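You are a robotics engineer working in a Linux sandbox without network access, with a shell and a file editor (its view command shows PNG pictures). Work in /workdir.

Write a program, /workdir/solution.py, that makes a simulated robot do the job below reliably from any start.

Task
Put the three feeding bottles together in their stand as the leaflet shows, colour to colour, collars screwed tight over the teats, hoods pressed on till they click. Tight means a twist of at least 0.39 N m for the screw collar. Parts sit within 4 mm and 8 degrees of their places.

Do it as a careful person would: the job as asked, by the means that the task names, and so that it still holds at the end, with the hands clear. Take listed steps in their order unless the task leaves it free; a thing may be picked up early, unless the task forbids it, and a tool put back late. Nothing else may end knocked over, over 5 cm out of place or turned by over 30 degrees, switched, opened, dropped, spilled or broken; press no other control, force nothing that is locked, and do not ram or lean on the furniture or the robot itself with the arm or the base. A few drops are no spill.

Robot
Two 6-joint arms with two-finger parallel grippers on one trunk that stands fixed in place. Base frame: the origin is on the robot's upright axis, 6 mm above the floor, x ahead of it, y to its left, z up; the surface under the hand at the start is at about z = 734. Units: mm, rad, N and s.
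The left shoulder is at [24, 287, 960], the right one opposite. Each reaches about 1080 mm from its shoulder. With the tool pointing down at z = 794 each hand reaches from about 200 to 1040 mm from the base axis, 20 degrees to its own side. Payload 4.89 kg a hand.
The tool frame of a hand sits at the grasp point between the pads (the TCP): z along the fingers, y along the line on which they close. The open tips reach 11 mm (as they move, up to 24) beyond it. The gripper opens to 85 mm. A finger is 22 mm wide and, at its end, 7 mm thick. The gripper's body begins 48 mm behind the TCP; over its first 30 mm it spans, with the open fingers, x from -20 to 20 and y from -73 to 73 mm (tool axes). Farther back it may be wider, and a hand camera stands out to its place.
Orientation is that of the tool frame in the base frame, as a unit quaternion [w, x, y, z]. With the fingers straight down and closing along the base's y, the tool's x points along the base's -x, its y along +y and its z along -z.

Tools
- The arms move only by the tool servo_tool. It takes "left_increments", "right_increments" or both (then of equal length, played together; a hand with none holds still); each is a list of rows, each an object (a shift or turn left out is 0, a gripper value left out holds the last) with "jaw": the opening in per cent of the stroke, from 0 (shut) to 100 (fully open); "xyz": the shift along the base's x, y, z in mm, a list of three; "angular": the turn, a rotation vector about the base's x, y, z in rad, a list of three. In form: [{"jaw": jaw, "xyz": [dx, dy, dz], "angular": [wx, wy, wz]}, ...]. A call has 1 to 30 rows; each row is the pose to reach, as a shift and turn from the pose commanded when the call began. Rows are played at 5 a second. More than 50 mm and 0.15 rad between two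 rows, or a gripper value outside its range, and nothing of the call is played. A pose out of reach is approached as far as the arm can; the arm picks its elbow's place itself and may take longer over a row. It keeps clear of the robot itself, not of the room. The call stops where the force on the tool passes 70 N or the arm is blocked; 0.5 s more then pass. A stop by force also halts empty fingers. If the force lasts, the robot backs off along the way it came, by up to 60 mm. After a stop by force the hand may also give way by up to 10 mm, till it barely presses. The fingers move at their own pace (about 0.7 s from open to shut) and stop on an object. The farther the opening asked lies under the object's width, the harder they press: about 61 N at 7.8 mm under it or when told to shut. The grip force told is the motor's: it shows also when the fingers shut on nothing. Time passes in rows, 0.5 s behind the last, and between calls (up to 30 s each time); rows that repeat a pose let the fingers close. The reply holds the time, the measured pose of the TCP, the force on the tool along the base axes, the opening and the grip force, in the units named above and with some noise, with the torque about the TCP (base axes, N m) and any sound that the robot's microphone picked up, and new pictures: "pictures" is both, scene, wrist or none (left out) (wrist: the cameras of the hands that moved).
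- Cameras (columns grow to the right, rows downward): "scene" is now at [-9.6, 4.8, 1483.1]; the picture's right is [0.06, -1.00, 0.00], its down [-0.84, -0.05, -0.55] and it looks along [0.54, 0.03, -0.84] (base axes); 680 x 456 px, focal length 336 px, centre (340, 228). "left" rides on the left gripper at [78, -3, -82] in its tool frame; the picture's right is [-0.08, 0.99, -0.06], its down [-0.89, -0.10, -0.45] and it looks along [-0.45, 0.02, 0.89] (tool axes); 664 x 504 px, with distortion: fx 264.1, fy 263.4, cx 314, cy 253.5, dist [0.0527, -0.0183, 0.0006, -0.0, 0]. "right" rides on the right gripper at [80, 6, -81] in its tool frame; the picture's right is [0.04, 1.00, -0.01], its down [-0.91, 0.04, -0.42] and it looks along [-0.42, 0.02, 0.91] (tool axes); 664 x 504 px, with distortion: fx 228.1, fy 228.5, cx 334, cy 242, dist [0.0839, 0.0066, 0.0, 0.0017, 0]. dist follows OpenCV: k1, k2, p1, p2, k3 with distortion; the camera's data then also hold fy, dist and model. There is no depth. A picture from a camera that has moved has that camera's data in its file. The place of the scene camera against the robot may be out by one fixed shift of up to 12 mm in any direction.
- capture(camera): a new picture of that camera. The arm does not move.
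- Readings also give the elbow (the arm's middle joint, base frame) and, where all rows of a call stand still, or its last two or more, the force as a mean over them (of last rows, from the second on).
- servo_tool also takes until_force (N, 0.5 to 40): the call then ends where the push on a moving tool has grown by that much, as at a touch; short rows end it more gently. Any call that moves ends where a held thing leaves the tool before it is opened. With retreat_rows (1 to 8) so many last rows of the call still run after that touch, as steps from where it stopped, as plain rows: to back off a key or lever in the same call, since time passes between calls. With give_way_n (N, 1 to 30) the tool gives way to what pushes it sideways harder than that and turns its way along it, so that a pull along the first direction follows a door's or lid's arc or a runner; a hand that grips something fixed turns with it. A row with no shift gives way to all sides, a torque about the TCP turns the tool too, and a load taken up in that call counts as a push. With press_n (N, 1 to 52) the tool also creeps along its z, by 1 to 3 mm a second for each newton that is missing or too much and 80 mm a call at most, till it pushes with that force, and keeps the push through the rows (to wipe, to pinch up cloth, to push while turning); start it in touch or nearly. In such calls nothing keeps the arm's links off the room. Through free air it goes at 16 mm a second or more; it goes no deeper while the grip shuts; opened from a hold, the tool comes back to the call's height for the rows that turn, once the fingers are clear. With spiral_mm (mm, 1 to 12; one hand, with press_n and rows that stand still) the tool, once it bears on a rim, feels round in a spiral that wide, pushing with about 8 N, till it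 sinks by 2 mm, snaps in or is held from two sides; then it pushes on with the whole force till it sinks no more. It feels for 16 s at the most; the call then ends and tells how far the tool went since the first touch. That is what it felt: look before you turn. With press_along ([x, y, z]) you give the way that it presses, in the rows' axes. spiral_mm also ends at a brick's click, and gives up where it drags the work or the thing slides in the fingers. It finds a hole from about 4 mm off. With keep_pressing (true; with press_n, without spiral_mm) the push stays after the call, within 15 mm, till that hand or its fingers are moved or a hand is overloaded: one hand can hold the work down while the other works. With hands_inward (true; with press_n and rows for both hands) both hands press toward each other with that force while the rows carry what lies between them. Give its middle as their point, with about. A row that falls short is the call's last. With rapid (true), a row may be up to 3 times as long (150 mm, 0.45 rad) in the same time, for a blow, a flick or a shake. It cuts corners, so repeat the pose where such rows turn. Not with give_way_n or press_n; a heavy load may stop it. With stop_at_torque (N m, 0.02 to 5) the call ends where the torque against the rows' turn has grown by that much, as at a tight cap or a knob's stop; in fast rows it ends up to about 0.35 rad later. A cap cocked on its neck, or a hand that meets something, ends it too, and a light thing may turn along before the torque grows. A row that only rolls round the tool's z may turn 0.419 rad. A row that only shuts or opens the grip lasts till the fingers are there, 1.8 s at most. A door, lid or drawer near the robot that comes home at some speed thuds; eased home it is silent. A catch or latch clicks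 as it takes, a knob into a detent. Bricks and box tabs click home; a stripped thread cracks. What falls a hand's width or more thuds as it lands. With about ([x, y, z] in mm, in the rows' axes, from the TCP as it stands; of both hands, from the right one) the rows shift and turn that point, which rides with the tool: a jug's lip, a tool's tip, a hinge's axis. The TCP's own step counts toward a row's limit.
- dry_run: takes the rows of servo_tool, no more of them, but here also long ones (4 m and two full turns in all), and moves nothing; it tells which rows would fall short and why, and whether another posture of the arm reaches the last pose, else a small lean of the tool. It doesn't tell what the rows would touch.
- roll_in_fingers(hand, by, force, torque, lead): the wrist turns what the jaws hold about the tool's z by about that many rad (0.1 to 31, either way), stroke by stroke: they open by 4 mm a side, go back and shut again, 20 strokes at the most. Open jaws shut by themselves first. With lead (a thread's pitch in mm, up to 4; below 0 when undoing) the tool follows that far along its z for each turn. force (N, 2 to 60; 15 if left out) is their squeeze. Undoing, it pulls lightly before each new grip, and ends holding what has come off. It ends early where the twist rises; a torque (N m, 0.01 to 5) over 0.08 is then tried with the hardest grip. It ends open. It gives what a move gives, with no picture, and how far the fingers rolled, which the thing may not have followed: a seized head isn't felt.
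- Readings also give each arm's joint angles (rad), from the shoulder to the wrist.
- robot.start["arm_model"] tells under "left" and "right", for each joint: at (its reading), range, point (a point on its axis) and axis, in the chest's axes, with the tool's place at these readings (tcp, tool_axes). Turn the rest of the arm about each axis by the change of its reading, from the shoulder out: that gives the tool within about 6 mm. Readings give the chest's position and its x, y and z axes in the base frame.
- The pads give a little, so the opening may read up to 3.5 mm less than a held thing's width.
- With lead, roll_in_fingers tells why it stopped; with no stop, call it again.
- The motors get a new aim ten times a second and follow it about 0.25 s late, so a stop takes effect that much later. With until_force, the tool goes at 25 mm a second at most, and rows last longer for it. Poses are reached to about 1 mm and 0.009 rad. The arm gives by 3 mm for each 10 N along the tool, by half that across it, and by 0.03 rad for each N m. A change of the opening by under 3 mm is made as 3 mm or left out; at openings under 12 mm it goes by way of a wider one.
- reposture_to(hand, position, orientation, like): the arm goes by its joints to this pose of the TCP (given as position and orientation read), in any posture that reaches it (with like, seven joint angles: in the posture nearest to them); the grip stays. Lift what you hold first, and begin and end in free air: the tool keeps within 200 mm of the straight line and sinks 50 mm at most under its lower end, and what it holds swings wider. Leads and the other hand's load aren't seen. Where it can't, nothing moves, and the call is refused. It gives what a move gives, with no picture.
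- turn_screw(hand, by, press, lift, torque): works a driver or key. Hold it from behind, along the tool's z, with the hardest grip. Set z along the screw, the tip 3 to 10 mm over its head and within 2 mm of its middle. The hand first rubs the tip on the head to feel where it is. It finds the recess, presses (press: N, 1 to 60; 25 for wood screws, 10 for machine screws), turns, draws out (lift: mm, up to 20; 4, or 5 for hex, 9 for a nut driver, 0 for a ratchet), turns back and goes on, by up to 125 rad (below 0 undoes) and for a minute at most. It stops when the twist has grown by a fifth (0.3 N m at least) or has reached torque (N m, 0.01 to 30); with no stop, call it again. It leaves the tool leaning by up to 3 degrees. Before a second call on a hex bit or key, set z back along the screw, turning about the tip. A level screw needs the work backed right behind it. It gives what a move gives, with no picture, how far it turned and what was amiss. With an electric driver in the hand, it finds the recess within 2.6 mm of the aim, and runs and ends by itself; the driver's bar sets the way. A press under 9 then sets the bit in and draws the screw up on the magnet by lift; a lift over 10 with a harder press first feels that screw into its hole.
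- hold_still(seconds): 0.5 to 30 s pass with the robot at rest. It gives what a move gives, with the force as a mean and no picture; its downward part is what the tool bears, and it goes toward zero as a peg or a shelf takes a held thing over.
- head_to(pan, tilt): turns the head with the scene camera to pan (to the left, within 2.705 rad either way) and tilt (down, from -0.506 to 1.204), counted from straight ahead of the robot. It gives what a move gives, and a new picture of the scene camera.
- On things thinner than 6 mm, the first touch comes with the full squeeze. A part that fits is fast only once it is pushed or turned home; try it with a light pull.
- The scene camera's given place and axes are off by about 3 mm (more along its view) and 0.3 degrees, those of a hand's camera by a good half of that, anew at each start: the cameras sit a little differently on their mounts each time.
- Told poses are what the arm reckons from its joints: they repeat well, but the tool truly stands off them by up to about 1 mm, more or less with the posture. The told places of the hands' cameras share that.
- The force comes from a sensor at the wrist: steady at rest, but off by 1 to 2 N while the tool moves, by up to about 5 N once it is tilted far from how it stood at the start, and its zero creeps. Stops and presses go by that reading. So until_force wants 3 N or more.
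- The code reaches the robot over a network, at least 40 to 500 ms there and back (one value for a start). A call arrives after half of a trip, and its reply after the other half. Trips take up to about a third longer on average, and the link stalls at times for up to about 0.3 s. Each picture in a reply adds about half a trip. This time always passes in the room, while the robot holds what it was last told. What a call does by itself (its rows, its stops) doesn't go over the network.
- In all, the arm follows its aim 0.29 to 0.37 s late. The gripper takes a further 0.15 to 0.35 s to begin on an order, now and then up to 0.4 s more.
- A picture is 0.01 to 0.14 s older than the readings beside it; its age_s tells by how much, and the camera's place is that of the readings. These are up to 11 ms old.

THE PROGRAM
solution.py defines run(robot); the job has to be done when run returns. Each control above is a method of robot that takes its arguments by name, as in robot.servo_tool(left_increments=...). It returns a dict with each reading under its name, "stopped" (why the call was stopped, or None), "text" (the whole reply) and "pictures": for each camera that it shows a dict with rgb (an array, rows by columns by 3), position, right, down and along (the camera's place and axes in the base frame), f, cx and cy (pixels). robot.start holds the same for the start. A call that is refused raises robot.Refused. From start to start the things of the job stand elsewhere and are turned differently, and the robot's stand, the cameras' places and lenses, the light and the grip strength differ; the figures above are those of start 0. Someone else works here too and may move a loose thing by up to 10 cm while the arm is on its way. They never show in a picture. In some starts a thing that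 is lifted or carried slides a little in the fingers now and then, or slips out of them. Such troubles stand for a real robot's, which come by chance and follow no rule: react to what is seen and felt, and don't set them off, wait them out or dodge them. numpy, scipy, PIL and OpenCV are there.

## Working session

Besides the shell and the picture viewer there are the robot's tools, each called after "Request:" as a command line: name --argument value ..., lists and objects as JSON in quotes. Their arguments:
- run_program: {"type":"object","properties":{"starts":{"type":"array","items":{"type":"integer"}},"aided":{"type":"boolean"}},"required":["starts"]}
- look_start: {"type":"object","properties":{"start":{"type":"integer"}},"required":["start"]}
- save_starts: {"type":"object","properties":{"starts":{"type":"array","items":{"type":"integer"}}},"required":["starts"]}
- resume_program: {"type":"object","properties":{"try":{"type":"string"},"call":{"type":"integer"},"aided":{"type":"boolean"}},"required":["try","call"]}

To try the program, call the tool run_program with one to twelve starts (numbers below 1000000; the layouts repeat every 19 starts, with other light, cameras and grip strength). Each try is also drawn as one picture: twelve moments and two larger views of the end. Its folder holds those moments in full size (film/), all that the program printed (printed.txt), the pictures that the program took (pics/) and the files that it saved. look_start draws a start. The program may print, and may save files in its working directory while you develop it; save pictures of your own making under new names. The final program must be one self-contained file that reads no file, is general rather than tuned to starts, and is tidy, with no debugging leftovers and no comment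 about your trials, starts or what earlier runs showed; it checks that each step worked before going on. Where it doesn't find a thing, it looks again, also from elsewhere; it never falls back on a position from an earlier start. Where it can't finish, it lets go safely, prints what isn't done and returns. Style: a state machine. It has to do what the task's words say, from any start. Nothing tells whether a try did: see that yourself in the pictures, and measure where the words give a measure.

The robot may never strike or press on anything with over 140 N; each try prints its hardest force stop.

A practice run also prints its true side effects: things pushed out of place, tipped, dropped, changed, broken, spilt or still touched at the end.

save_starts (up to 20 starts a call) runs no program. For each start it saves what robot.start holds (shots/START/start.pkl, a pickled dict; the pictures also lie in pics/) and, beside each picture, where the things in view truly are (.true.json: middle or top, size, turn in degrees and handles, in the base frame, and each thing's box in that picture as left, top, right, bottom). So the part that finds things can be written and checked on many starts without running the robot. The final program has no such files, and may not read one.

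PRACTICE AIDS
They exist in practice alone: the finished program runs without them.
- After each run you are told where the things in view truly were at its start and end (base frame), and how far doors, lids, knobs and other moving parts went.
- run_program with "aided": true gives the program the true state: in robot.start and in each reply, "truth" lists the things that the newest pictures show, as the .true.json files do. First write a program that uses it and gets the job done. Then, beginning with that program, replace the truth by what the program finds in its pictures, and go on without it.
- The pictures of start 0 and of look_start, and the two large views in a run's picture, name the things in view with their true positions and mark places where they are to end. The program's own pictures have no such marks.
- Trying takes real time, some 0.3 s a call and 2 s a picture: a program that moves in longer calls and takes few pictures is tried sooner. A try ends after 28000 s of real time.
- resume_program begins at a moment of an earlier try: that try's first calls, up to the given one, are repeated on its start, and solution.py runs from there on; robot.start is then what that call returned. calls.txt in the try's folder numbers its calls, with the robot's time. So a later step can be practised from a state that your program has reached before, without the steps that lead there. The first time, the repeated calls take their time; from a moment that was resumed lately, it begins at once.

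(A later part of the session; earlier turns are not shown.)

```bash
cd /workdir && sed -n 560,700p runs/023_start25/log.txt | cut -c1-250 | grep -v "stand \[" | tail -100; echo; sed -n 115,235p runs/023_start391/log.txt | cut -c1-220 | grep -v "found\|stand \["
```

```text
426 t1033    . r 12  {'until_force': 6.0} [ 618.8 -203.2  761. ] F [0.  0.6 1.3] Tz 0.04 g 64.4 0.1 j7 -0.115
427 t1035    . r 1 jaw  [ 618.8 -203.1  761.2] F [0.5 0.4 1.2] Tz 0.04 g 50.4 42.3 j7 -0.115
427 t1035 gripped pitch -0 50.4 [-0.2 -0.  27.9] [ 0. -0. -1.]
428 t1037    . r 2   [ 618.8 -203.2  786.4] F [0.9 0.6 0.1] Tz 0.02 g 50.4 41.8 j7 -0.115
428 t1037 == SEAT hood blue right
429 t1039    . r 6   [ 520.  -153.8  925.7] F [ 1.2  0.3 -0.8] Tz 0.03 g 50.4 41.7 j7 -0.169
430 t1040    . r 1  {'pictures': 'wrist'} [ 520.3 -153.8  925.8] F [ 1.1  0.5 -0.6] Tz 0.04 g 50.4 42.1 j7 -0.169
430 t1040 locate blue collar [ 467.2 -179.9  831. ] tilt 0.0  shift [-0.3 -0.9  0. ] 1.0
430 t1040 inhand (array([-0. , -0. ,  1.5]), 'pitch -0.0', '', '0.66')
431 t1042    . r 3   [ 466.9 -179.8  923.3] F [ 1.1  0.4 -0.2] Tz 0.04 g 50.4 42.3 j7 -0.192
432 t1044    . r 9  {'until_force': 6.0} [ 467.2 -179.5  882.2] F [1.  0.6 0.3] Tz 0.05 g 50.4 42.6 j7 -0.192
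433 t1046    . r 1  {'pictures': 'wrist'} [ 467.3 -179.5  882. ] F [0.7 0.6 0.4] Tz 0.05 g 50.4 41.6 j7 -0.192
433 t1046 slid False 0.58 
434 t1049    . r 13  {'until_force': 4.0} [ 467.5 -179.7  866.1] F [-0.1  0.3  0.6] Tz 0.04 g 50.4 41.9 j7 -0.192 TOUCH
435 t1051    . r 6  {'press_n': 25} [ 467.9 -179.2  865. ] F [-2.  -1.7 24.2] Tz 0.04 g 50.4 42.4 j7 -0.192
435 t1051 lowered True [ 0.9  0.8 -2.3] 
436 t1052    . r 1   [ 467.7 -179.2  865.2] F [ 0.1 -0.9  7.4] Tz 0.04 g 50.4 42.5 j7 -0.192
437 t1054    . r 1 jaw  [ 467.6 -179.4  865.9] F [0.7 0.1 0.1] Tz 0.03 g 64.1 0.1 j7 -0.192
438 t1056    . r 3   [ 467.2 -179.4  895.7] F [ 0.6  0.  -0.5] Tz 0.02 g 64.1 0.0 j7 -0.192
439 t1058    . r 4   [ 519.  -155.1  943.1] F [-0.5  0.3  0.1] Tz 0.03 g 64.1 0.0 j7 -0.175
440 t1059    . r 1  {'pictures': 'wrist'} [ 519.5 -155.4  943. ] F [-0.2  0.1  0.2] Tz 0.04 g 64.1 0.0 j7 -0.176
440 t1059 locate blue hood [ 467.9 -178.8  860.3] tilt 0.0  shift [0.8 1.2 0. ] 0.96
440 t1059 == PICK hood green right
441 t1062    . r 11   [747.6 175.3 837.6] F [0.7 0.  0. ] Tz 0.04 g 64.1 0.0 j7 0.04
442 t1063    . r 1  {'pictures': 'wrist'} [747.8 175.  838.3] F [ 1.5 -0.1  0.1] Tz 0.02 g 64.1 0.1 j7 0.038
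443 t1065    . r 3   [707.2 158.1 837.9] F [0.4 0.1 0. ] Tz 0.04 g 64.1 0.1 j7 0.047
444 t1066    . r 1  {'pictures': 'wrist'} [707.6 157.9 838. ] F [0.  0.4 0.3] Tz 0.03 g 64.1 0.2 j7 0.047
444 t1066 pose green hood [720.8 167.4 755.7] tilt 0.0  0.95
445 t1068    . r 3   [720.2 167.6 817.8] F [ 1.  -0.1  0.4] Tz 0.04 g 64.1 0.0 j7 0.049
446 t1071    . r 12  {'until_force': 6.0} [721.  167.4 761.8] F [ 0.6 -0.2  0.6] Tz 0.05 g 64.1 0.0 j7 0.047
447 t1074    . r 1 jaw  [720.9 167.5 761.9] F [ 0.4 -0.1  0.8] Tz 0.05 g 50.4 42.8 j7 0.047
447 t1074 gripped pitch 0 50.4 [ 0.3 -0.  28.6] [-0.  0. -1.]
448 t1075    . r 2   [720.7 167.4 787.1] F [-0.2  0.4  0.2] Tz 0.02 g 50.4 42.6 j7 0.047
448 t1075 == SEAT hood green right
449 t1079    . r 14   [ 490.1 -235.6  926.8] F [ 0.   0.9 -0.2] Tz 0.04 g 50.4 42.2 j7 -0.333
450 t1080    . r 1  {'pictures': 'wrist'} [ 490.6 -235.6  926.8] F [ 0.1  0.5 -0.2] Tz 0.03 g 50.4 42.2 j7 -0.333
450 t1080 locate green collar [ 438.1 -261.8  831. ] tilt 0.0  shift [-0.1 -1.1  0. ] 1.0
450 t1080 inhand (array([-0. ,  0.3,  0.7]), 'pitch 0.2', '', '0.67')
451 t1082    . r 3   [ 437.8 -262.   923.3] F [ 0.8  0.2 -0.5] Tz 0.03 g 50.4 42.5 j7 -0.386
452 t1084    . r 9  {'until_force': 6.0} [ 437.7 -261.9  882.7] F [ 0.7  0.3 -0.2] Tz 0.04 g 50.4 41.9 j7 -0.386
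453 t1085    . r 1  {'pictures': 'wrist'} [ 437.7 -261.9  882.8] F [ 0.6  0.1 -0.3] Tz 0.04 g 50.4 41.6 j7 -0.386
453 t1085 slid False 0.58 
454 t1089    . r 13  {'until_force': 4.0} [ 438.2 -262.5  866.6] F [0.4 0.3 0.6] Tz 0.03 g 50.4 42.3 j7 -0.387 TOUCH
455 t1091    . r 6  {'press_n': 25} [ 438.8 -262.   865.7] F [-2.2 -0.6 26.8] Tz 0.04 g 50.4 42.7 j7 -0.386
455 t1091 lowered True [ 0.5 -0.  -1.5] 
456 t1092    . r 1   [ 438.4 -261.9  866. ] F [0.8 0.1 5.8] Tz 0.03 g 50.4 42.5 j7 -0.386
457 t1094    . r 1 jaw  [ 438.5 -261.6  866.3] F [ 0.7 -0.1  0. ] Tz 0.03 g 64.4 0.1 j7 -0.386
458 t1095    . r 3   [ 437.  -261.7  896.6] F [ 0.7  0.2 -0.1] Tz 0.01 g 64.4 0.2 j7 -0.386
459 t1097    . r 4   [ 491.4 -236.9  942.8] F [-0.1  0.3 -0.1] Tz 0.03 g 64.4 0.0 j7 -0.326
460 t1098    . r 1  {'pictures': 'wrist'} [ 491.4 -237.2  943. ] F [-0.1  0.  -0.3] Tz 0.03 g 64.4 0.2 j7 -0.328
460 t1098 locate green hood [ 438.8 -261.6  860.3] tilt 0.0  shift [0.7 0.3 0. ] 1.0
460 t1098 == CLICK click pink right
461 t1100    . r 1 jaw  [ 491.4 -237.1  943. ] F [ 0.  -0.2 -0.7] Tz 0.03 g 0.0 34.7 j7 -0.328
462 t1102    . r 6   [547.5 -68.3 942.8] F [ 0.6 -1.1  0.3] Tz 0.02 g 0.0 34.6 j7 -0.122
463 t1103    . r 1  {'pictures': 'wrist'} [547.6 -68.8 942.7] F [-0.4 -0.1  0.1] Tz 0.03 g 0.0 34.8 j7 -0.124
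463 t1103 locate pink hood [496.2 -96.4 860.3] tilt 0.0  shift [-0.9  0.5  0. ] 0.99
464 t1105    . r 3   [496.8 -96.4 931.2] F [0.5 0.  0. ] Tz 0.03 g 0.0 34.3 j7 -0.136
465 t1108    . r 13  {'until_force': 4.0} [497.3 -96.2 906.8] F [0.4 0.2 0.8] Tz 0.04 g 0.0 34.5 j7 -0.136 TOUCH
466 t1111    . r 10  {'press_n': 35} [498.2 -95.8 905.9] F [-2.1 -0.4 34. ] Tz 0.05 g 0.0 32.7 j7 -0.136
467 t1114    . r 10  {'press_n': 52} [498.7 -95.2 905.4] F [-3.9 -1.8 50.6] Tz 0.03 g 0.0 33.0 j7 -0.136 heard: snap
468 t1115    . r 1   [498.  -96.  905.5] F [ 1.4  0.5 16.6] Tz 0.03 g 0.0 32.8 j7 -0.136
469 t1116    . r 3   [496.  -97.7 923. ] F [ 0.4 -0.1 -0.5] Tz 0.03 g 0.0 34.5 j7 -0.138
469 t1116 == CLICK click blue right
470 t1117    . r 1 jaw  [496.  -97.6 923.2] F [ 0.2  0.3 -0.3] Tz 0.01 g 0.0 34.6 j7 -0.138
471 t1119    . r 3   [ 518.2 -149.5  942.7] F [0.4 0.9 0.5] Tz 0.03 g 0.0 34.6 j7 -0.243
472 t1120    . r 1  {'pictures': 'wrist'} [ 518.1 -149.6  942.7] F [0.5 0.6 0.5] Tz 0.03 g 0.0 35.1 j7 -0.241
472 t1120 locate blue hood [ 468.  -178.9  860.3] tilt 0.0  shift [ 0.3 -0.4  0. ] 1.0
473 t1122    . r 3   [ 468.5 -179.   931.1] F [0.7 0.1 0.3] Tz 0.03 g 0.0 34.4 j7 -0.274
474 t1125    . r 13  {'until_force': 4.0} [ 468.7 -178.9  906.9] F [0.5 0.2 2.1] Tz 0.05 g 0.0 33.9 j7 -0.272 TOUCH
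475 t1128    . r 10  {'press_n': 35} [ 469.6 -178.6  905.6] F [-2.3 -1.3 31.9] Tz 0.04 g 0.0 32.5 j7 -0.272
476 t1130    . r 10  {'press_n': 52} [ 470.6 -178.1  905.7] F [-0.6 -0.5  5.6] Tz 0.03 g 0.0 35.0 j7 -0.272 heard: snap stops so far: 1, the hardest at 70 N stopped in row 8 (right hand): the force on the tool passed its limit at 70 N (the readings a
477 t1131    . r 1   [ 470.8 -178.3  905.8] F [ 0.  -0.6  0.7] Tz 0.04 g 0.0 34.5 j7 -0.272 stops so far: 1, the hardest at 70 N
478 t1132    . r 3   [ 470.4 -178.5  944.8] F [ 0.  -0.4 -0.3] Tz 0.01 g 0.0 34.3 j7 -0.278 stops so far: 1, the hardest at 70 N
478 t1132 == CLICK click green right
479 t1134    . r 1 jaw  [ 470.4 -178.4  944.6] F [ 0.   0.2 -0.1] Tz 0.01 g 0.0 34.5 j7 -0.278 stops so far: 1, the hardest at 70 N
480 t1135    . r 3   [ 488.5 -231.9  942. ] F [-0.6  0.7  0.2] Tz 0.02 g 0.0 34.5 j7 -0.401 stops so far: 1, the hardest at 70 N
481 t1136    . r 1  {'pictures': 'wrist'} [ 488.4 -231.6  941.9] F [-0.5  0.6 -0.2] Tz 0.03 g 0.0 34.5 j7 -0.4 stops so far: 1, the hardest at 70 N
481 t1136 locate green hood [ 439.  -261.3  860.3] tilt 0.0  shift [ 0.4 -0.6  0. ] 0.96
482 t1138    . r 3   [ 439.4 -262.1  930.2] F [0.8 0.4 0.2] Tz 0.03 g 0.0 34.3 j7 -0.463 stops so far: 1, the hardest at 70 N
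483 t1141    . r 13  {'until_force': 4.0} [ 439.7 -261.8  906.9] F [ 0.2 -0.2  1.4] Tz 0.03 g 0.0 33.0 j7 -0.461 stops so far: 1, the hardest at 70 N TOUCH
484 t1144    . r 10  {'press_n': 35} [ 441.  -261.3  905.7] F [-3.6 -0.7 35.6] Tz 0.03 g 0.0 32.4 j7 -0.459 stops so far: 1, the hardest at 70 N
485 t1146    . r 10  {'press_n': 52} [ 442.2 -261.6  906. ] F [-0.6  0.3  7.2] Tz 0.03 g 0.0 34.8 j7 -0.457 heard: snap stops so far: 2, the hardest at 73 N stopped in row 6 (right hand): the force on the tool passed its limit at 73 N (the readings a
486 t1147    . r 1   [ 442.  -261.4  906.8] F [0.6 0.2 0.9] Tz 0.04 g 0.0 34.7 j7 -0.457 stops so far: 2, the hardest at 73 N
487 t1148    . r 3   [ 441.  -261.6  944.9] F [ 0.4  0.2 -0.5] Tz 0.02 g 0.0 34.4 j7 -0.463 stops so far: 2, the hardest at 73 N
487 t1148 == INSPECT click green right
488 t1150    . r 5   [ 494.1 -177.3 1023.9] F [ 0.2 -0.4  0. ] Tz 0.03 g 0.0 34.5 j7 0.236 stops so far: 2, the hardest at 73 N
489 t1151    . r 1  {'pictures': 'wrist'} [ 494.  -177.3 1023.4] F [ 0.4  0.1 -0.5] Tz 0.04 g 0.0 34.6 j7 0.236 stops so far: 2, the hardest at 73 N
490 t1154    . r 6   [547.7 -68.  938. ] F [1.4 0.2 0.2] Tz 0.04 g 0.0 34.9 j7 -0.126 stops so far: 2, the hardest at 73 N
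491 t1155    . r 1  {'pictures': 'wrist'} [547.7 -68.4 938.2] F [1.  0.2 0.2] Tz 0.03 g 0.0 34.7 j7 -0.126 stops so far: 2, the hardest at 73 N
491 t1155 progress pink 6 -> 6 [-0.4  1. ]
492 t1157    . r 4   [ 518.8 -149.5  938.9] F [ 0.3  0.2 -0.4] Tz 0.03 g 0.0 34.5 j7 -0.248 stops so far: 2, the hardest at 73 N
493 t1158    . r 1  {'pictures': 'wrist'} [ 518.9 -149.1  938.7] F [ 0.5  0.4 -0.1] Tz 0.03 g 0.0 34.5 j7 -0.246 stops so far: 2, the hardest at 73 N
493 t1158 progress blue 6 -> 6 [ 0.9 -0.3]
494 t1160    . r 4   [ 489.  -230.9  938.3] F [0.3 0.  0.2] Tz 0.04 g 0.0 35.2 j7 -0.401 stops so far: 2, the hardest at 73 N
495 t1161    . r 1  {'pictures': 'wrist'} [ 489.  -231.7  938.5] F [0.6 0.5 0.7] Tz 0.03 g 0.0 34.6 j7 -0.401 stops so far: 2, the hardest at 73 N
495 t1161 progress green 6 -> 6 [ 0.9 -0.6]
495 t1161 == END click None right
496 t1163    . r 1 jaw  [ 489.  -231.7  938.6] F [0.4 0.9 0.6] Tz 0.03 g 14.0 0.1 j7 -0.401 stops so far: 2, the hardest at 73 N
497 t1166    . r 10   [ 420.3 -559.8 1054.3] F [0.3 0.8 0.2] Tz 0.03 g 14.0 0.1 j7 -0.726 stops so far: 2, the hardest at 73 N
497 t1166 cpu 43 TRUTH []

77 t209    . l 1  {'pictures': 'wrist'} [647.8 -19.1 896.4] F [-0.7  0.1  0.8] Tz 0.0 g 64.3 0.1 j7 0.077
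77 t209 locate green bottle [594.    3.8 793.2] tilt 0.0  shift [0.  0.8 0. ] 0.94
77 t209 == PICK bottle blue left
78 t211    . l 6   [609.3 146.6 891.4] F [-0.5  0.4  0.6] Tz -0.01 g 64.3 0.1 j7 -0.03
79 t212    . l 1  {'pictures': 'wrist'} [609.4 146.1 891.3] F [-0.7  0.3  0.4] Tz 0.0 g 64.3 0.0 j7 -0.028
80 t214    . l 3   [539.1 165.9 891.4] F [ 0.2 -0.6 -0.3] Tz -0.01 g 64.3 0.1 j7 -0.031
81 t214    . l 1  {'pictures': 'wrist'} [538.9 165.8 891.6] F [-0.1 -0.5 -0.2] Tz -0.01 g 64.3 0.1 j7 -0.031
81 t214 pose None None
81 t214 !! SETBACK the blue bottle is not where it was
81 t214 == RECOVER bottle blue left
82 t218    . l 13   [ 418.7  558.9 1063.5] F [-0.9 -0.1 -0.5] Tz -0.02 g 64.3 0.1 j7 -0.73
82 t218 == INSPECT bottle blue left
83 t223    . l 15   [ 540.4   -2.4 1033.4] F [-1.1  0.2  0.3] Tz 0.02 g 64.3 0.0 j7 0.506
84 t225    . l 1  {'pictures': 'wrist'} [ 540.6   -3.5 1033.2] F [-1.   0.1  0.4] Tz 0.01 g 64.3 0.0 j7 0.508
85 t227    . l 6   [477.2 -29.2 942. ] F [-0.1 -0.5  0.4] Tz 0.03 g 64.3 0.2 j7 0.077
86 t228    . l 1  {'pictures': 'wrist'} [477.4 -29.  942.3] F [ 0.1 -0.5  0.6] Tz 0.02 g 64.3 0.1 j7 0.077
86 t228 progress pink 0 -> 0 None
87 t230    . l 3   [561.2 -27.  942.4] F [-1.1 -0.4  0.6] Tz -0.01 g 64.3 0.1 j7 0.002
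88 t230    . l 1  {'pictures': 'wrist'} [560.8 -27.3 942.2] F [-0.7 -0.5  0. ] Tz 0.0 g 64.3 0.1 j7 0.003
88 t230 progress blue 0 -> 0 None
89 t232    . l 3   [643.8 -25.4 942.3] F [-1.1 -1.   0.5] Tz 0.01 g 64.3 0.0 j7 -0.056
90 t233    . l 1  {'pictures': 'wrist'} [643.9 -25.6 942.6] F [-0.3 -0.8  0.7] Tz 0.02 g 64.3 0.1 j7 -0.056
90 t233 progress green 1 -> 1 [0.2 0.5]
90 t233 == SURVEY bottle blue left
91 t235    . l 7   [ 490.1   86.9 1033.1] F [-0.1  0.2  0.6] Tz -0.02 g 64.3 0.1 j7 0.407
92 t236    . l 1  {'pictures': 'wrist'} [ 490.1   86.8 1033.1] F [-0.3  0.2  0.3] Tz -0.02 g 64.3 0.1 j7 0.407
93 t239    . l 8   [ 640.3  327.2 1033.7] F [-0.5 -0.5  0.4] Tz -0.01 g 64.3 0.0 j7 -0.077
94 t239    . l 1  {'pictures': 'wrist'} [ 640.   326.8 1033.3] F [-0.1 -0.2 -0.1] Tz 0.0 g 64.3 0.0 j7 -0.075
95 t242    . l 7   [ 419.8  306.8 1033. ] F [-0.4 -0.2  0.2] Tz 0.01 g 64.3 0.1 j7 -0.061
96 t243    . l 1  {'pictures': 'wrist'} [ 420.3  306.9 1033.2] F [-0.2 -0.3  0.4] Tz 0.02 g 64.3 0.1 j7 -0.063
97 t245    . l 8   [ 419.3  559.4 1063.8] F [-0.7 -0.3  0.1] Tz 0.01 g 64.3 0.0 j7 -0.731
98 t249    . r 13   [ 490.   -93.2 1033.3] F [-0.1  0.5  0.1] Tz 0.0 g 85.2 0.0 j7 0.4
99 t251    . r 1  {'pictures': 'wrist'} [ 490.   -92.  1033.2] F [0.  0.5 0.3] Tz 0.02 g 85.2 0.0 j7 0.401
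100 t253    . r 8   [ 640.1 -332.5 1033.9] F [0.3 0.8 0. ] Tz 0.02 g 85.2 0.0 j7 -0.082
101 t254    . r 1  {'pictures': 'wrist'} [ 640.2 -332.6 1033.6] F [0.5 0.8 0.5] Tz 0.03 g 85.2 0.0 j7 -0.08
102 t256    . r 7   [ 420.1 -312.5 1032.7] F [0.1 0.5 0.1] Tz 0.02 g 85.2 0.0 j7 -0.073
103 t257    . r 1  {'pictures': 'wrist'} [ 420.1 -312.4 1033.2] F [ 0.1  0.4 -0.1] Tz 0.02 g 85.2 0.0 j7 -0.073
103 t257 == PICK bottle pink left
104 t271    . r 7   [ 419.4 -559.9 1064.2] F [ 0.   0.6 -0.1] Tz 0.0 g 85.2 0.1 j7 -0.73
105 t275    . l 19   [809.9 -58.1 891.4] F [-1.  -0.6 -0.4] Tz 0.01 g 64.3 0.1 j7 -0.108
106 t276    . l 1  {'pictures': 'wrist'} [810.  -56.8 891.5] F [-0.3 -0.2  0.6] Tz 0.0 g 64.3 0.1 j7 -0.108
107 t278    . l 3   [746.2 -20.6 892.1] F [-0.7 -0.2  0.5] Tz 0.0 g 64.3 1.0 j7 -0.117
108 t279    . l 1  {'pictures': 'wrist'} [746.3 -20.5 891.8] F [-0.4  0.   0.5] Tz 0.0 g 64.3 0.1 j7 -0.119
108 t279 pose pink bottle [757.6 -26.8 787.6] tilt 0.0  0.96
109 t280    . l 3   [757.5 -27.7 869.7] F [-0.8 -0.1  0.4] Tz -0.01 g 64.3 0.0 j7 -0.115
110 t283    . l 7  {'until_force': 6.0} [757.6 -27.8 838.1] F [ 0.  -0.2  0.8] Tz 0.02 g 64.3 0.0 j7 -0.115
111 t285    . l 1 jaw  [757.6 -27.7 838.2] F [-0.1 -0.2  0.9] Tz 0.02 g 37.6 80.7 j7 -0.115
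111 t285 gripped pitch -0 37.6 [ 0.1  0.  94.6] [ 0. -0. -1.]
112 t286    . l 2   [757.6 -28.5 862.5] F [-0.5 -0.2 -0.1] Tz 0.0 g 37.6 81.0 j7 -0.113
112 t286 == SEAT bottle pink left
113 t289    . l 10   [468.4 -40.1 911.6] F [-0.5 -0.2  0.6] Tz 0.02 g 37.6 80.9 j7 -0.145
114 t290    . l 1  {'pictures': 'wrist'} [468.7 -40.  911.7] F [-0.5 -0.3  0.1] Tz 0.01 g 37.6 80.6 j7 -0.145
114 t290 inhand (array([-0.8,  0.3, -0.9]), 'pitch -0.7', '', '0.95')
115 t292    . l 4   [427.5  -0.1 906.4] F [-0.5 -0.4 -0.4] Tz 0.0 g 37.6 81.1 j7 -0.157
116 t294    . l 7  {'until_force': 6.0} [427.5  -0.2 873.4] F [-1.1 -0.6 -0.3] Tz 0.01 g 37.6 80.6 j7 -0.157
117 t294    . l 1  {'pictures': 'wrist'} [427.5  -0.2 873.5] F [-0.9 -0.5 -0.3] Tz 0.02 g 37.6 80.9 j7 -0.157
117 t294 slid False 0.93 
118 t299    . l 21  {'until_force': 4.0} [426.9  -0.7 844.3] F [-0.2 -0.2  1.3] Tz 0.0 g 37.6 81.5 j7 -0.155 TOUCH
118 t299 lowered True [-0.8 -1.1  1.5] 
119 t300    . l 1 jaw  [426.9  -0.7 844.3] F [-0.3  0.   0.9] Tz 0.0 g 64.3 0.1 j7 -0.155
120 t301    . l 3   [427.5  -0.4 883.9] F [-0.5 -0.4 -0.4] Tz -0.02 g 64.3 0.0 j7 -0.162
121 t302    . l 3   [469.6 -39.5 896.8] F [-0.2 -0.9  0.9] Tz 0.0 g 64.3 0.0 j7 -0.147
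122 t303    . l 1  {'pictures': 'wrist'} [469.6 -39.4 896.8] F [-0.2 -0.5  0.6] Tz 0.02 g 64.3 0.1 j7 -0.147
122 t303 locate pink bottle [427.1   0.9 793.2] tilt 0.0  shift [-0.4 -0.1  0. ] 0.96
122 t303 == PICK bottle blue left
123 t306    . l 7   [502.  206.1 854.9] F [-0.7 -0.6 -0.2] Tz 0.01 g 64.3 0.0 j7 -0.213
124 t307    . l 1  {'pictures': 'wrist'} [502.2 206.  854.8] F [-0.9 -0.5 -0.3] Tz 0.0 g 64.3 0.0 j7 -0.211
125 t308    . l 3   [434.6 233.3 853.7] F [ 0.2 -0.6  0.2] Tz 0.01 g 64.3 0.0 j7 -0.251
126 t309    . l 1  {'pictures': 'wrist'} [434.8 233.1 853.9] F [ 0.  -0.2  0.3] Tz 0.01 g 64.3 0.1 j7 -0.251
126 t309 pose blue bottle [448.1 227.5 768.7] tilt 87.5  0.84
127 t312    . l 11   [449.5 237.4 854.5] F [-0.5 -0.9 -0.2] Tz 0.01 g 64.3 0.1 j7 -1.517
128 t313    . l 1  {'pictures': 'wrist'} [449.6 237.4 854.6] F [-0.4 -0.8  0.2] Tz 0.0 g 64.3 0.0 j7 -1.515
129 t318    . l 23   [446.8 218.6 854.7] F [-0.4 -0.1 -0.3] Tz 0.01 g 64.3 0.0 j7 1.393
130 t320    . l 2   [446.5 217.6 854.7] F [-0.6 -0.8  0.1] Tz 0.01 g 64.3 0.0 j7 1.529
131 t320    . l 1  {'pictures': 'wrist'} [446.4 217.6 854.6] F [-0.7 -0.8  0. ] Tz 0.01 g 64.3 0.1 j7 1.527
131 t320 pose blue bottle [448.1 227.4 768.7] tilt 87.5  0.70
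132 t326    . l 22   [467.4 219.5 835.7] F [-3.9  2.7 -1.5] Tz 0.14 g 64.3 0.0 j7 -0.094
133 t329    . l 13  {'until_force': 6.0} [467.9 219.8 784.4] F [-3.9  2.9 -1.4] Tz 0.17 g 64.3 0.1 j7 -0.096 TOUCH
134 t330    . l 3  {'until_force': 6.0} [467.5 219.7 784. ] F [-4.1  2.8 -1.7] Tz 0.12 g 64.3 0.0 j7 -0.087 TOUCH
134 t330 !! SETBACK the left hand was stopped on its way down
134 t330 == RECOVER bottle blue left
135 t331    . l 1   [467.  220.  784.3] F [-4.   3.8 -2.1] Tz 0.25 g 64.3 0.1 j7 -0.093
136 t336    . l 19   [ 419.7  560.8 1063.9] F [-0.6 -0.4  0. ] Tz 0.0 g 64.3 0.1 j7 -0.723
136 t336 == INSPECT bottle blue left
137 t340    . l 15   [ 541.6   -0.9 1033.9] F [-0.2  0.3 -0.4] Tz 0.0 g 64.3 0.1 j7 0.513
138 t342    . l 1  {'pictures': 'wrist'} [ 540.4   -2.1 1033.7] F [-0.3  0.1 -0.1] Tz 0.0 g 64.3 0.1 j7 0.515
139 t345    . l 6   [476.9 -27.6 942.7] F [-1.1 -0.8  0.7] Tz 0.02 g 64.3 0.1 j7 0.079
140 t346    . l 1  {'pictures': 'wrist'} [477.3 -27.6 943.1] F [-0.9 -0.6  0.4] Tz 0.01 g 64.3 0.1 j7 0.08
140 t346 progress pink 1 -> 1 [-0.2 -0.1]
141 t347    . l 3   [561.1 -26.6 943.2] F [-1.3 -0.3  0. ] Tz -0.01 g 64.3 0.1 j7 0.007
142 t348    . l 1  {'pictures': 'wrist'} [560.7 -26.6 942.8] F [-1.1  0.1  0.6] Tz 0.01 g 64.3 0.0 j7 0.007
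142 t348 progress blue 0 -> 0 None
143 t350    . l 3   [644.7 -25.4 942.1] F [-0.7  0.1 -0.3] Tz 0.01 g 64.3 0.0 j7 -0.052
144 t350    . l 1  {'pictures': 'wrist'} [644.3 -25.4 942.2] F [-0.8  0.  -0.3] Tz 0.01 g 64.3 0.1 j7 -0.052
144 t350 progress green 1 -> 1 [0.2 0.5]
144 t350 == SURVEY bottle blue left
145 t353    . l 7   [ 490.    88.1 1033.3] F [-0.3 -1.3 -0.6] Tz -0.01 g 64.3 0.1 j7 0.414
146 t354    . l 1  {'pictures': 'wrist'} [ 490.2   87.7 1033.2] F [-0.3 -1.2 -0.5] Tz 0.0 g 64.3 0.0 j7 0.412
147 t356    . l 8   [ 640.   327.8 1033.3] F [-0.5 -0.2  0. ] Tz 0.02 g 64.3 0.1 j7 -0.072
148 t357    . l 1  {'pictures': 'wrist'} [ 640.1  327.8 1033.1] F [-0.5 -0.4  0. ] Tz 0.0 g 64.3 0.1 j7 -0.07
```

```bash
cd /workdir && sed -n 88,115p runs/023_start391/log.txt | cut -c1-200 | grep -v "found\|stand \["; cat dev/v1.py; cd dev; python3 v1.py ../runs/023_start391 64 69 77 79 81 84 124 128 131
```

```text
57 t140 == PICK bottle green left
58 t173    . r 15   [ 419.3 -559.6 1063.5] F [ 0.2  0.7 -0.3] Tz 0.03 g 85.2 0.1 j7 -0.728
59 t175    . l 1 jaw  [ 419.7  559.7 1063.7] F [-0.7 -0.2  0.3] Tz 0.0 g 64.3 0.0 j7 -0.724
60 t177    . l 10   [547.9 303.3 892. ] F [-0.9 -0.6 -0.1] Tz 0.02 g 64.3 0.1 j7 -0.035
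61 t178    . l 1  {'pictures': 'wrist'} [547.7 303.6 892.1] F [-0.9 -0.5  0. ] Tz 0.02 g 64.3 0.0 j7 -0.037
62 t180    . l 3   [474.6 303.9 891.8] F [ 0.1 -0.5  0.5] Tz 0.01 g 64.3 0.1 j7 -0.042
63 t180    . l 1  {'pictures': 'wrist'} [474.9 303.9 891.9] F [ 0.1 -0.5  0.7] Tz 0.01 g 64.3 0.0 j7 -0.042
63 t180 pose green bottle [490.2 302.9 787.6] tilt 0.0  0.97
64 t182    . l 3   [489.9 302.2 869.6] F [-0.4  0.2  0.2] Tz 0.02 g 64.3 0.1 j7 -0.038
65 t184    . l 7  {'until_force': 6.0} [490.  302.4 837.8] F [-0.5 -0.3  0.7] Tz 0.01 g 64.3 0.0 j7 -0.038
66 t187    . l 1 jaw  [490.  302.4 838.1] F [-0.7  0.   0.8] Tz 0.01 g 37.6 81.4 j7 -0.038
66 t187 gripped pitch 0 37.6 [ 0.   0.  94.5] [-0. -0. -1.]
67 t188    . l 2   [489.8 302.4 862.9] F [-1.1 -0.8 -0.5] Tz -0.01 g 37.6 81.6 j7 -0.038
67 t188 == SEAT bottle green left
68 t192    . l 11   [647.3 -17.7 943.4] F [-1.   0.3 -0.4] Tz 0.0 g 37.6 80.7 j7 0.075
69 t194    . l 1  {'pictures': 'wrist'} [647.4 -18.8 943.2] F [-0.9  0.3 -0.8] Tz 0.0 g 37.6 81.1 j7 0.077
69 t194 inhand (array([-0.1,  0.5, -1.2]), 'pitch -0.1', '', '0.97')
70 t195    . l 4   [593.5   1.9 946.5] F [ 0.  -0.1 -0.1] Tz 0.0 g 37.6 81.1 j7 0.084
71 t199    . l 15  {'until_force': 6.0} [593.9   2.9 873.6] F [-0.6 -0.6  0.1] Tz 0.01 g 37.6 81.1 j7 0.084
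72 t200    . l 1  {'pictures': 'wrist'} [593.9   2.9 873.8] F [-0.5 -0.6  0.2] Tz 0.01 g 37.6 81.2 j7 0.084
72 t200 slid False 0.89 
73 t204    . l 21  {'until_force': 4.0} [593.9   3.1 843.9] F [-0.5 -1.   0.9] Tz 0.02 g 37.6 81.2 j7 0.084 TOUCH
73 t204 lowered True [0.  0.6 1.4] 
74 t206    . l 1 jaw  [593.9   3.1 843.9] F [-0.6 -1.   0.6] Tz 0.01 g 64.3 0.0 j7 0.084
75 t207    . l 3   [594.1   2.8 884.2] F [0.  0.2 0.3] Tz 0.0 g 64.3 0.1 j7 0.084
76 t208    . l 3   [646.7 -19.1 896.7] F [-0.5 -0.2  0.2] Tz -0.01 g 64.3 0.0 j7 0.079
77 t209    . l 1  {'pictures': 'wrist'} [647.8 -19.1 896.4] F [-0.7  0.1  0.8] Tz 0.0 g 64.3 0.1 j7 0.077
import sys; sys.path.insert(0,'/workdir/dev')
from lib import *
d='/workdir/runs/'+sys.argv[1]; V=run_views(d)
ims=[]
for n in sys.argv[2:]:
    m=load(V[int(n)]); im=m['pic']['rgb'][...,::-1].copy(); cv2.putText(im,n,(5,20),0,0.7,(0,255,255),2); ims.append(im)
sheet(ims,'/workdir/pics/v1.png',min(len(ims),2))Traceback (most recent call last):
  File "/workdir/dev/v1.py", line 6, in <module>
    m=load(V[int(n)]); im=m['pic']['rgb'][...,::-1].copy(); cv2.putText(im,n,(5,20),0,0.7,(0,255,255),2); ims.append(im)
           ~^^^^^^^^
KeyError: 64
```

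```bash
cd /workdir/dev; python3 v1.py 023_start391 77 79 81 124 128 131
```

```text
(no output)
```

View /workdir/pics/v1.png

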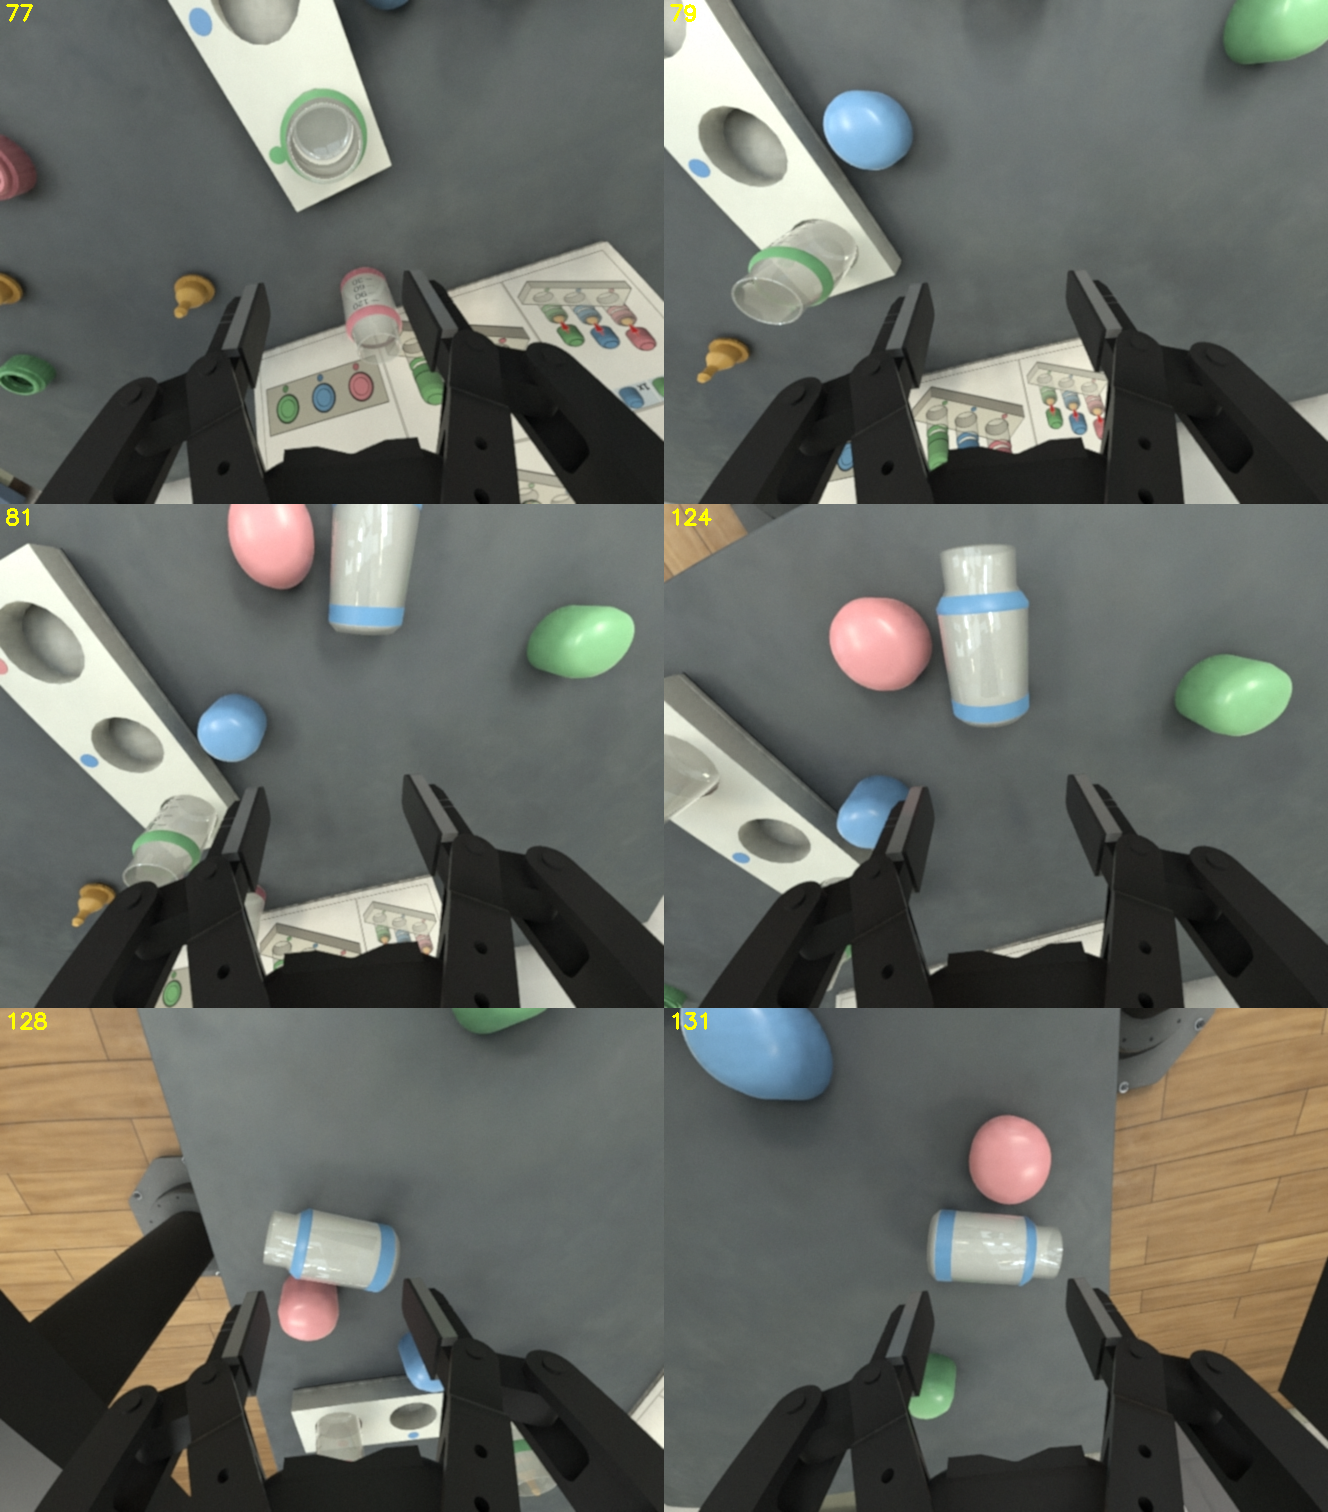

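```bash
cd /workdir/dev; python3 v1.py 023_start391 61 63 69 72; grep -n "found" ../runs/023_start391/log.txt | head -14 | cut -c1-160; grep -n "heard" ../runs/023_start391/log.txt | cut -c1-200 | head
```

```text
45:40 t86 found amber teat [ 493.  -439.8  765. ] tilt 0.0  0.96
46:40 t86 found pink hood [423.1 173.2 765.1] tilt 0.0  0.95
47:40 t86 found amber teat [ 588.6 -343.9  765. ] tilt 0.0  0.94
48:40 t86 found amber teat [ 677.7 -185.7  765. ] tilt 0.0  0.94
49:40 t86 found green hood [554.  362.9 765.1] tilt 0.0  0.93
50:40 t86 found green collar [ 687.4 -435.3  754.4] tilt 0.0  0.93
51:40 t86 found blue collar [ 385.5 -238.5  754.4] tilt 0.0  0.92
52:40 t86 found blue hood [527.5  84.9 765.1] tilt 0.0  0.90
53:40 t86 found pink bottle [759.8 -27.3 787.6] tilt 0.0  0.88
54:40 t86 found pink collar [ 509.3 -237.7  754.4] tilt 0.0  0.88
55:40 t86 found blue bottle [553.1 162.1 787.6] tilt 0.0  0.85
56:40 t86 found green bottle [489.1 303.8 787.6] tilt 0.0  0.73
57:40 t86 found 12 of 12 False
75:57 t140 found amber teat [ 493.2 -439.9  765. ] tilt 0.0  0.95
842:586 t1329    . l 10  {'press_n': 35} [429.5  -0.3 908.2] F [-4.1  2.6 35.9] Tz 0.02 g 0.0 73.7 j7 0.079 heard: snap
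853:594 t1342    . l 10  {'press_n': 35} [514.5   1.1 908.1] F [-3.6  2.1 35.9] Tz 0.03 g 0.0 73.7 j7 0.009 heard: snap
865:603 t1358    . l 10  {'press_n': 52} [597.3   0.6 908. ] F [-5.9  3.5 52.5] Tz 0.01 g 0.0 73.5 j7 -0.063 heard: snap
```

View /workdir/pics/v1.png

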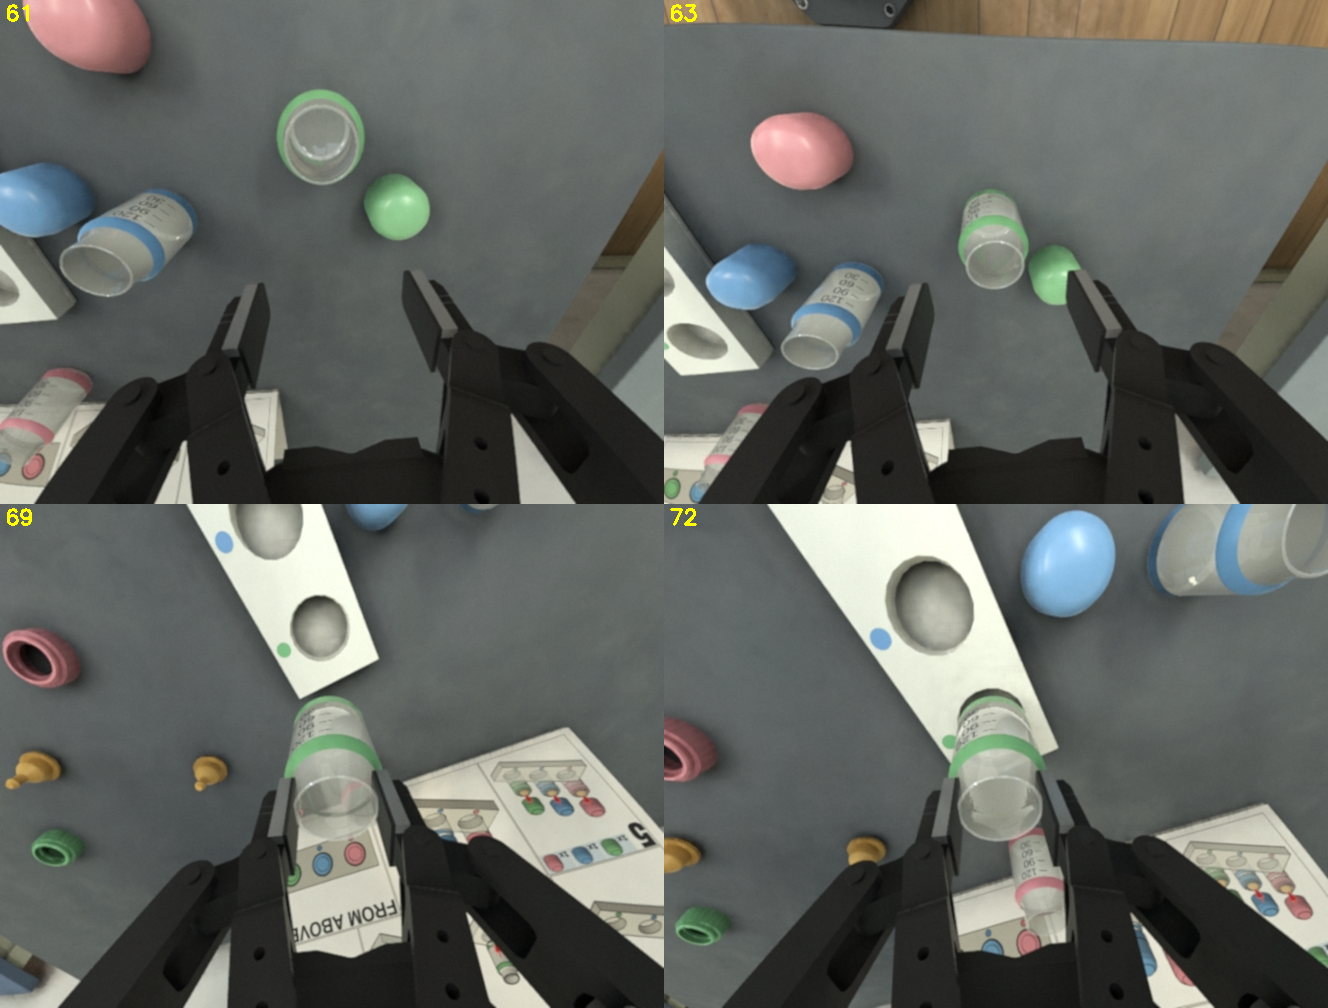

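```bash
cd /workdir; sed -n 235,330p runs/023_start391/log.txt | cut -c1-200 | grep -v "found\|stand \[\|pictures"
```

```text
149 t359    . l 7   [ 420.   308.  1032.9] F [-0.6 -0.8  0.5] Tz 0.02 g 64.3 0.0 j7 -0.059
151 t362    . l 8   [ 419.4  561.2 1063.8] F [-0.8  0.1  0.3] Tz 0.0 g 64.3 0.0 j7 -0.728
152 t366    . r 13   [ 490.5  -92.3 1033.3] F [0.3 0.4 0.1] Tz 0.01 g 85.2 0.0 j7 0.401
154 t369    . r 8   [ 640.5 -333.3 1033.7] F [-0.3  1.1  0.1] Tz 0.0 g 85.2 0.1 j7 -0.084
156 t372    . r 7   [ 420.2 -312.8 1033.4] F [ 0.6  0.2 -0.2] Tz 0.01 g 85.2 0.0 j7 -0.075
157 t373 == PICK bottle blue left
158 t385    . r 7   [ 419.4 -559.7 1064.1] F [0.  0.6 0.4] Tz 0.02 g 85.2 0.0 j7 -0.73
159 t389    . l 13   [501.3 205.4 854.2] F [-0.7 -0.8  0.2] Tz 0.01 g 64.3 0.1 j7 -0.206
161 t391    . l 3   [433.7 233.5 854.7] F [ 0.  -0.6 -0.2] Tz 0.02 g 64.3 0.1 j7 -0.248
162 t392 pose blue bottle [448.  227.6 768.9] tilt 87.4  0.82
163 t395    . l 11   [448.2 237.9 855.1] F [-1.  -0.8  0.1] Tz 0.01 g 64.3 0.1 j7 -1.517
165 t402    . l 23   [446.3 219.2 855.4] F [-0.9  0.  -0.3] Tz 0.0 g 64.3 0.2 j7 1.403
166 t403    . l 1   [445.8 218.  855.5] F [-0.1  0.6  0.2] Tz 0.0 g 64.3 0.0 j7 1.538
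167 t404 pose blue bottle [448.  227.5 768.9] tilt 87.4  0.71
168 t406    . l 1 jaw  [445.7 218.  855.5] F [0.1 0.5 0.4] Tz 0.0 g 59.2 0.0 j7 1.536
169 t409    . l 14   [447.9 228.1 831.2] F [-0.7 -1.   0.7] Tz 0.02 g 59.2 0.1 j7 -0.229
170 t411    . l 8  {'until_force': 6.0} [448.1 228.1 791.4] F [ 0.  -0.9  0.4] Tz 0.01 g 59.2 0.1 j7 -0.227
171 t414    . l 1 jaw  [448.1 228.1 791.6] F [-0.3 -0.6  0.7] Tz 0.04 g 48.0 80.0 j7 -0.227
171 t414 gripped pitch 0 48.0 [-44.1  -0.   24.7] [ 1.  0. -0.]
172 t415    . l 2   [448.1 229.1 815.9] F [ 0.1 -1.2  0. ] Tz 0.02 g 48.0 80.4 j7 -0.229
172 t415 == SET_DOWN bottle blue left
173 t420    . l 4   [559.1 222.6 853.4] F [-0.8 -1.5  0. ] Tz 0.02 g 48.0 80.1 j7 0.133
174 t422    . l 8  {'until_force': 6.0} [559.1 222.6 813.1] F [-0.3 -1.2  0.1] Tz 0.03 g 48.0 80.4 j7 0.133
175 t425    . l 16  {'until_force': 4.0} [560.  222.9 792.6] F [0.6 0.  0.5] Tz 0.04 g 48.0 80.3 j7 0.131 TOUCH
176 t427    . l 1 jaw  [559.9 222.9 792.7] F [-0.2  0.1  0. ] Tz 0.03 g 64.0 0.0 j7 0.131
177 t428    . l 3   [558.  222.6 832.7] F [-0.6 -1.1  0.1] Tz 0.01 g 64.0 0.0 j7 0.129
177 t428 == PICK bottle blue left
178 t430    . l 3   [618.4 222.5 855. ] F [-0.3 -0.4 -0.2] Tz 0.01 g 64.0 0.0 j7 0.112
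180 t432    . l 3   [545.1 223.  854.1] F [-0.2 -0.4 -0.2] Tz -0.01 g 64.0 0.0 j7 0.129
181 t433 pose blue bottle [561.5 233.1 768.2] tilt 88.2  0.84
182 t436    . l 14   [561.  242.4 854.8] F [-0.5 -0.4  0.4] Tz 0.02 g 64.0 0.0 j7 -1.539
184 t443    . l 23   [558.9 223.1 854.1] F [-0.3 -0.3  0.8] Tz 0.01 g 64.0 0.0 j7 1.368
185 t444    . l 1   [558.9 223.1 854. ] F [-0.3 -0.8  0.7] Tz 0.01 g 64.0 0.1 j7 1.497
186 t445 pose blue bottle [561.5 233.1 768.2] tilt 88.2  0.69
187 t449    . l 12   [550.4 232.7 829.4] F [ 0.8 -3.6  0.4] Tz 0.29 g 64.0 0.1 j7 0.136
188 t452    . l 12  {'until_force': 6.0} [549.7 232.8 773.4] F [ 0.5 -3.8  0.5] Tz 0.28 g 64.0 0.0 j7 0.138
189 t454    . l 1 jaw  [550.  232.8 773.7] F [ 0.7 -3.4  0.4] Tz 0.28 g 49.2 80.3 j7 0.138
189 t454 gripped pitch 33 49.2 [-43.1   0.   35.8] [ 0.8 -0.  -0.6]
190 t455    . l 2   [549.5 232.6 798.5] F [ 1.4 -4.2 -0.3] Tz 0.32 g 49.2 80.4 j7 0.14
190 t455 == SET_DOWN bottle blue left
191 t459    . l 13   [564.6 222.5 861.7] F [-4.   3.8 -2. ] Tz 0.52 g 49.2 80.0 j7 0.052
192 t461    . l 9  {'until_force': 6.0} [564.5 221.7 821.8] F [-3.8  3.2 -1.8] Tz 0.44 g 49.2 80.3 j7 0.054
193 t464    . l 17  {'until_force': 4.0} [564.8 221.9 799.6] F [-4.3  3.2 -0.2] Tz 0.46 g 49.2 79.9 j7 0.054 TOUCH
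194 t466    . l 1 jaw  [564.8 221.9 799.5] F [-4.   3.1 -1.1] Tz 0.42 g 63.6 0.1 j7 0.054
195 t467    . l 3   [583.5 221.8 834.5] F [-4.1  3.4 -1.4] Tz 0.45 g 63.6 0.0 j7 0.052
195 t467 == PICK bottle blue left
196 t470    . l 9   [617.2 221.8 892.2] F [-0.7 -0.7  0.2] Tz -0.01 g 63.6 0.0 j7 0.112
198 t472    . l 3   [544.1 221.7 891.6] F [-0.2 -0.8  0.2] Tz 0.01 g 63.6 0.1 j7 0.129
199 t473 pose blue bottle [559.8 221.9 787.6] tilt 0.0  0.99
200 t475    . l 3   [560.  221.7 870.3] F [-1.  -0.8  1. ] Tz 0.0 g 63.6 0.0 j7 0.126
201 t477    . l 7  {'until_force': 6.0} [559.6 221.4 837.7] F [-1.  -0.3  0.7] Tz 0.02 g 63.6 0.1 j7 0.126
202 t479    . l 1 jaw  [559.6 221.4 837.6] F [-0.7  0.   0.7] Tz 0.02 g 37.6 79.8 j7 0.126
202 t479 gripped pitch 0 37.6 [-0.2  0.  94. ] [ 0. -0. -1.]
203 t480    . l 2   [559.5 221.5 862.3] F [-0.5 -0.2  0.3] Tz -0.03 g 37.6 79.9 j7 0.126
203 t480 == SEAT bottle blue left
204 t482    . l 8   [564.  -20.4 959.7] F [-0.7 -0.5  0.7] Tz 0.02 g 37.6 79.2 j7 0.138
205 t483 inhand (array([ 0.1,  0.2, -1.9]), 'pitch -0.6', '', '0.96')
206 t486    . l 6   [511.    1.  897.3] F [-0.5 -0.8  0.6] Tz 0.01 g 37.6 79.8 j7 0.152
207 t488    . l 6  {'until_force': 6.0} [511.6   1.3 872.4] F [-0.3 -0.2  0.1] Tz 0.03 g 37.6 79.8 j7 0.15
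208 t488 slid False 0.91 
209 t493    . l 21  {'until_force': 4.0} [511.1   1.  843.4] F [-0.3 -0.8  0.4] Tz 0.03 g 37.6 79.8 j7 0.152 TOUCH
209 t493 lowered True [-0.4 -0.4  2.1] 
210 t494    . l 1 jaw  [511.2   1.  843.4] F [-0.6 -0.9  0. ] Tz 0.02 g 64.3 0.1 j7 0.152
211 t495    . l 3   [512.1   1.5 883.2] F [-0.3 -0.8 -0.1] Tz -0.01 g 64.3 0.1 j7 0.147
212 t497    . l 3   [564.5 -19.1 896.8] F [-1.1 -0.2 -0.3] Tz 0.01 g 64.3 0.0 j7 0.134
```

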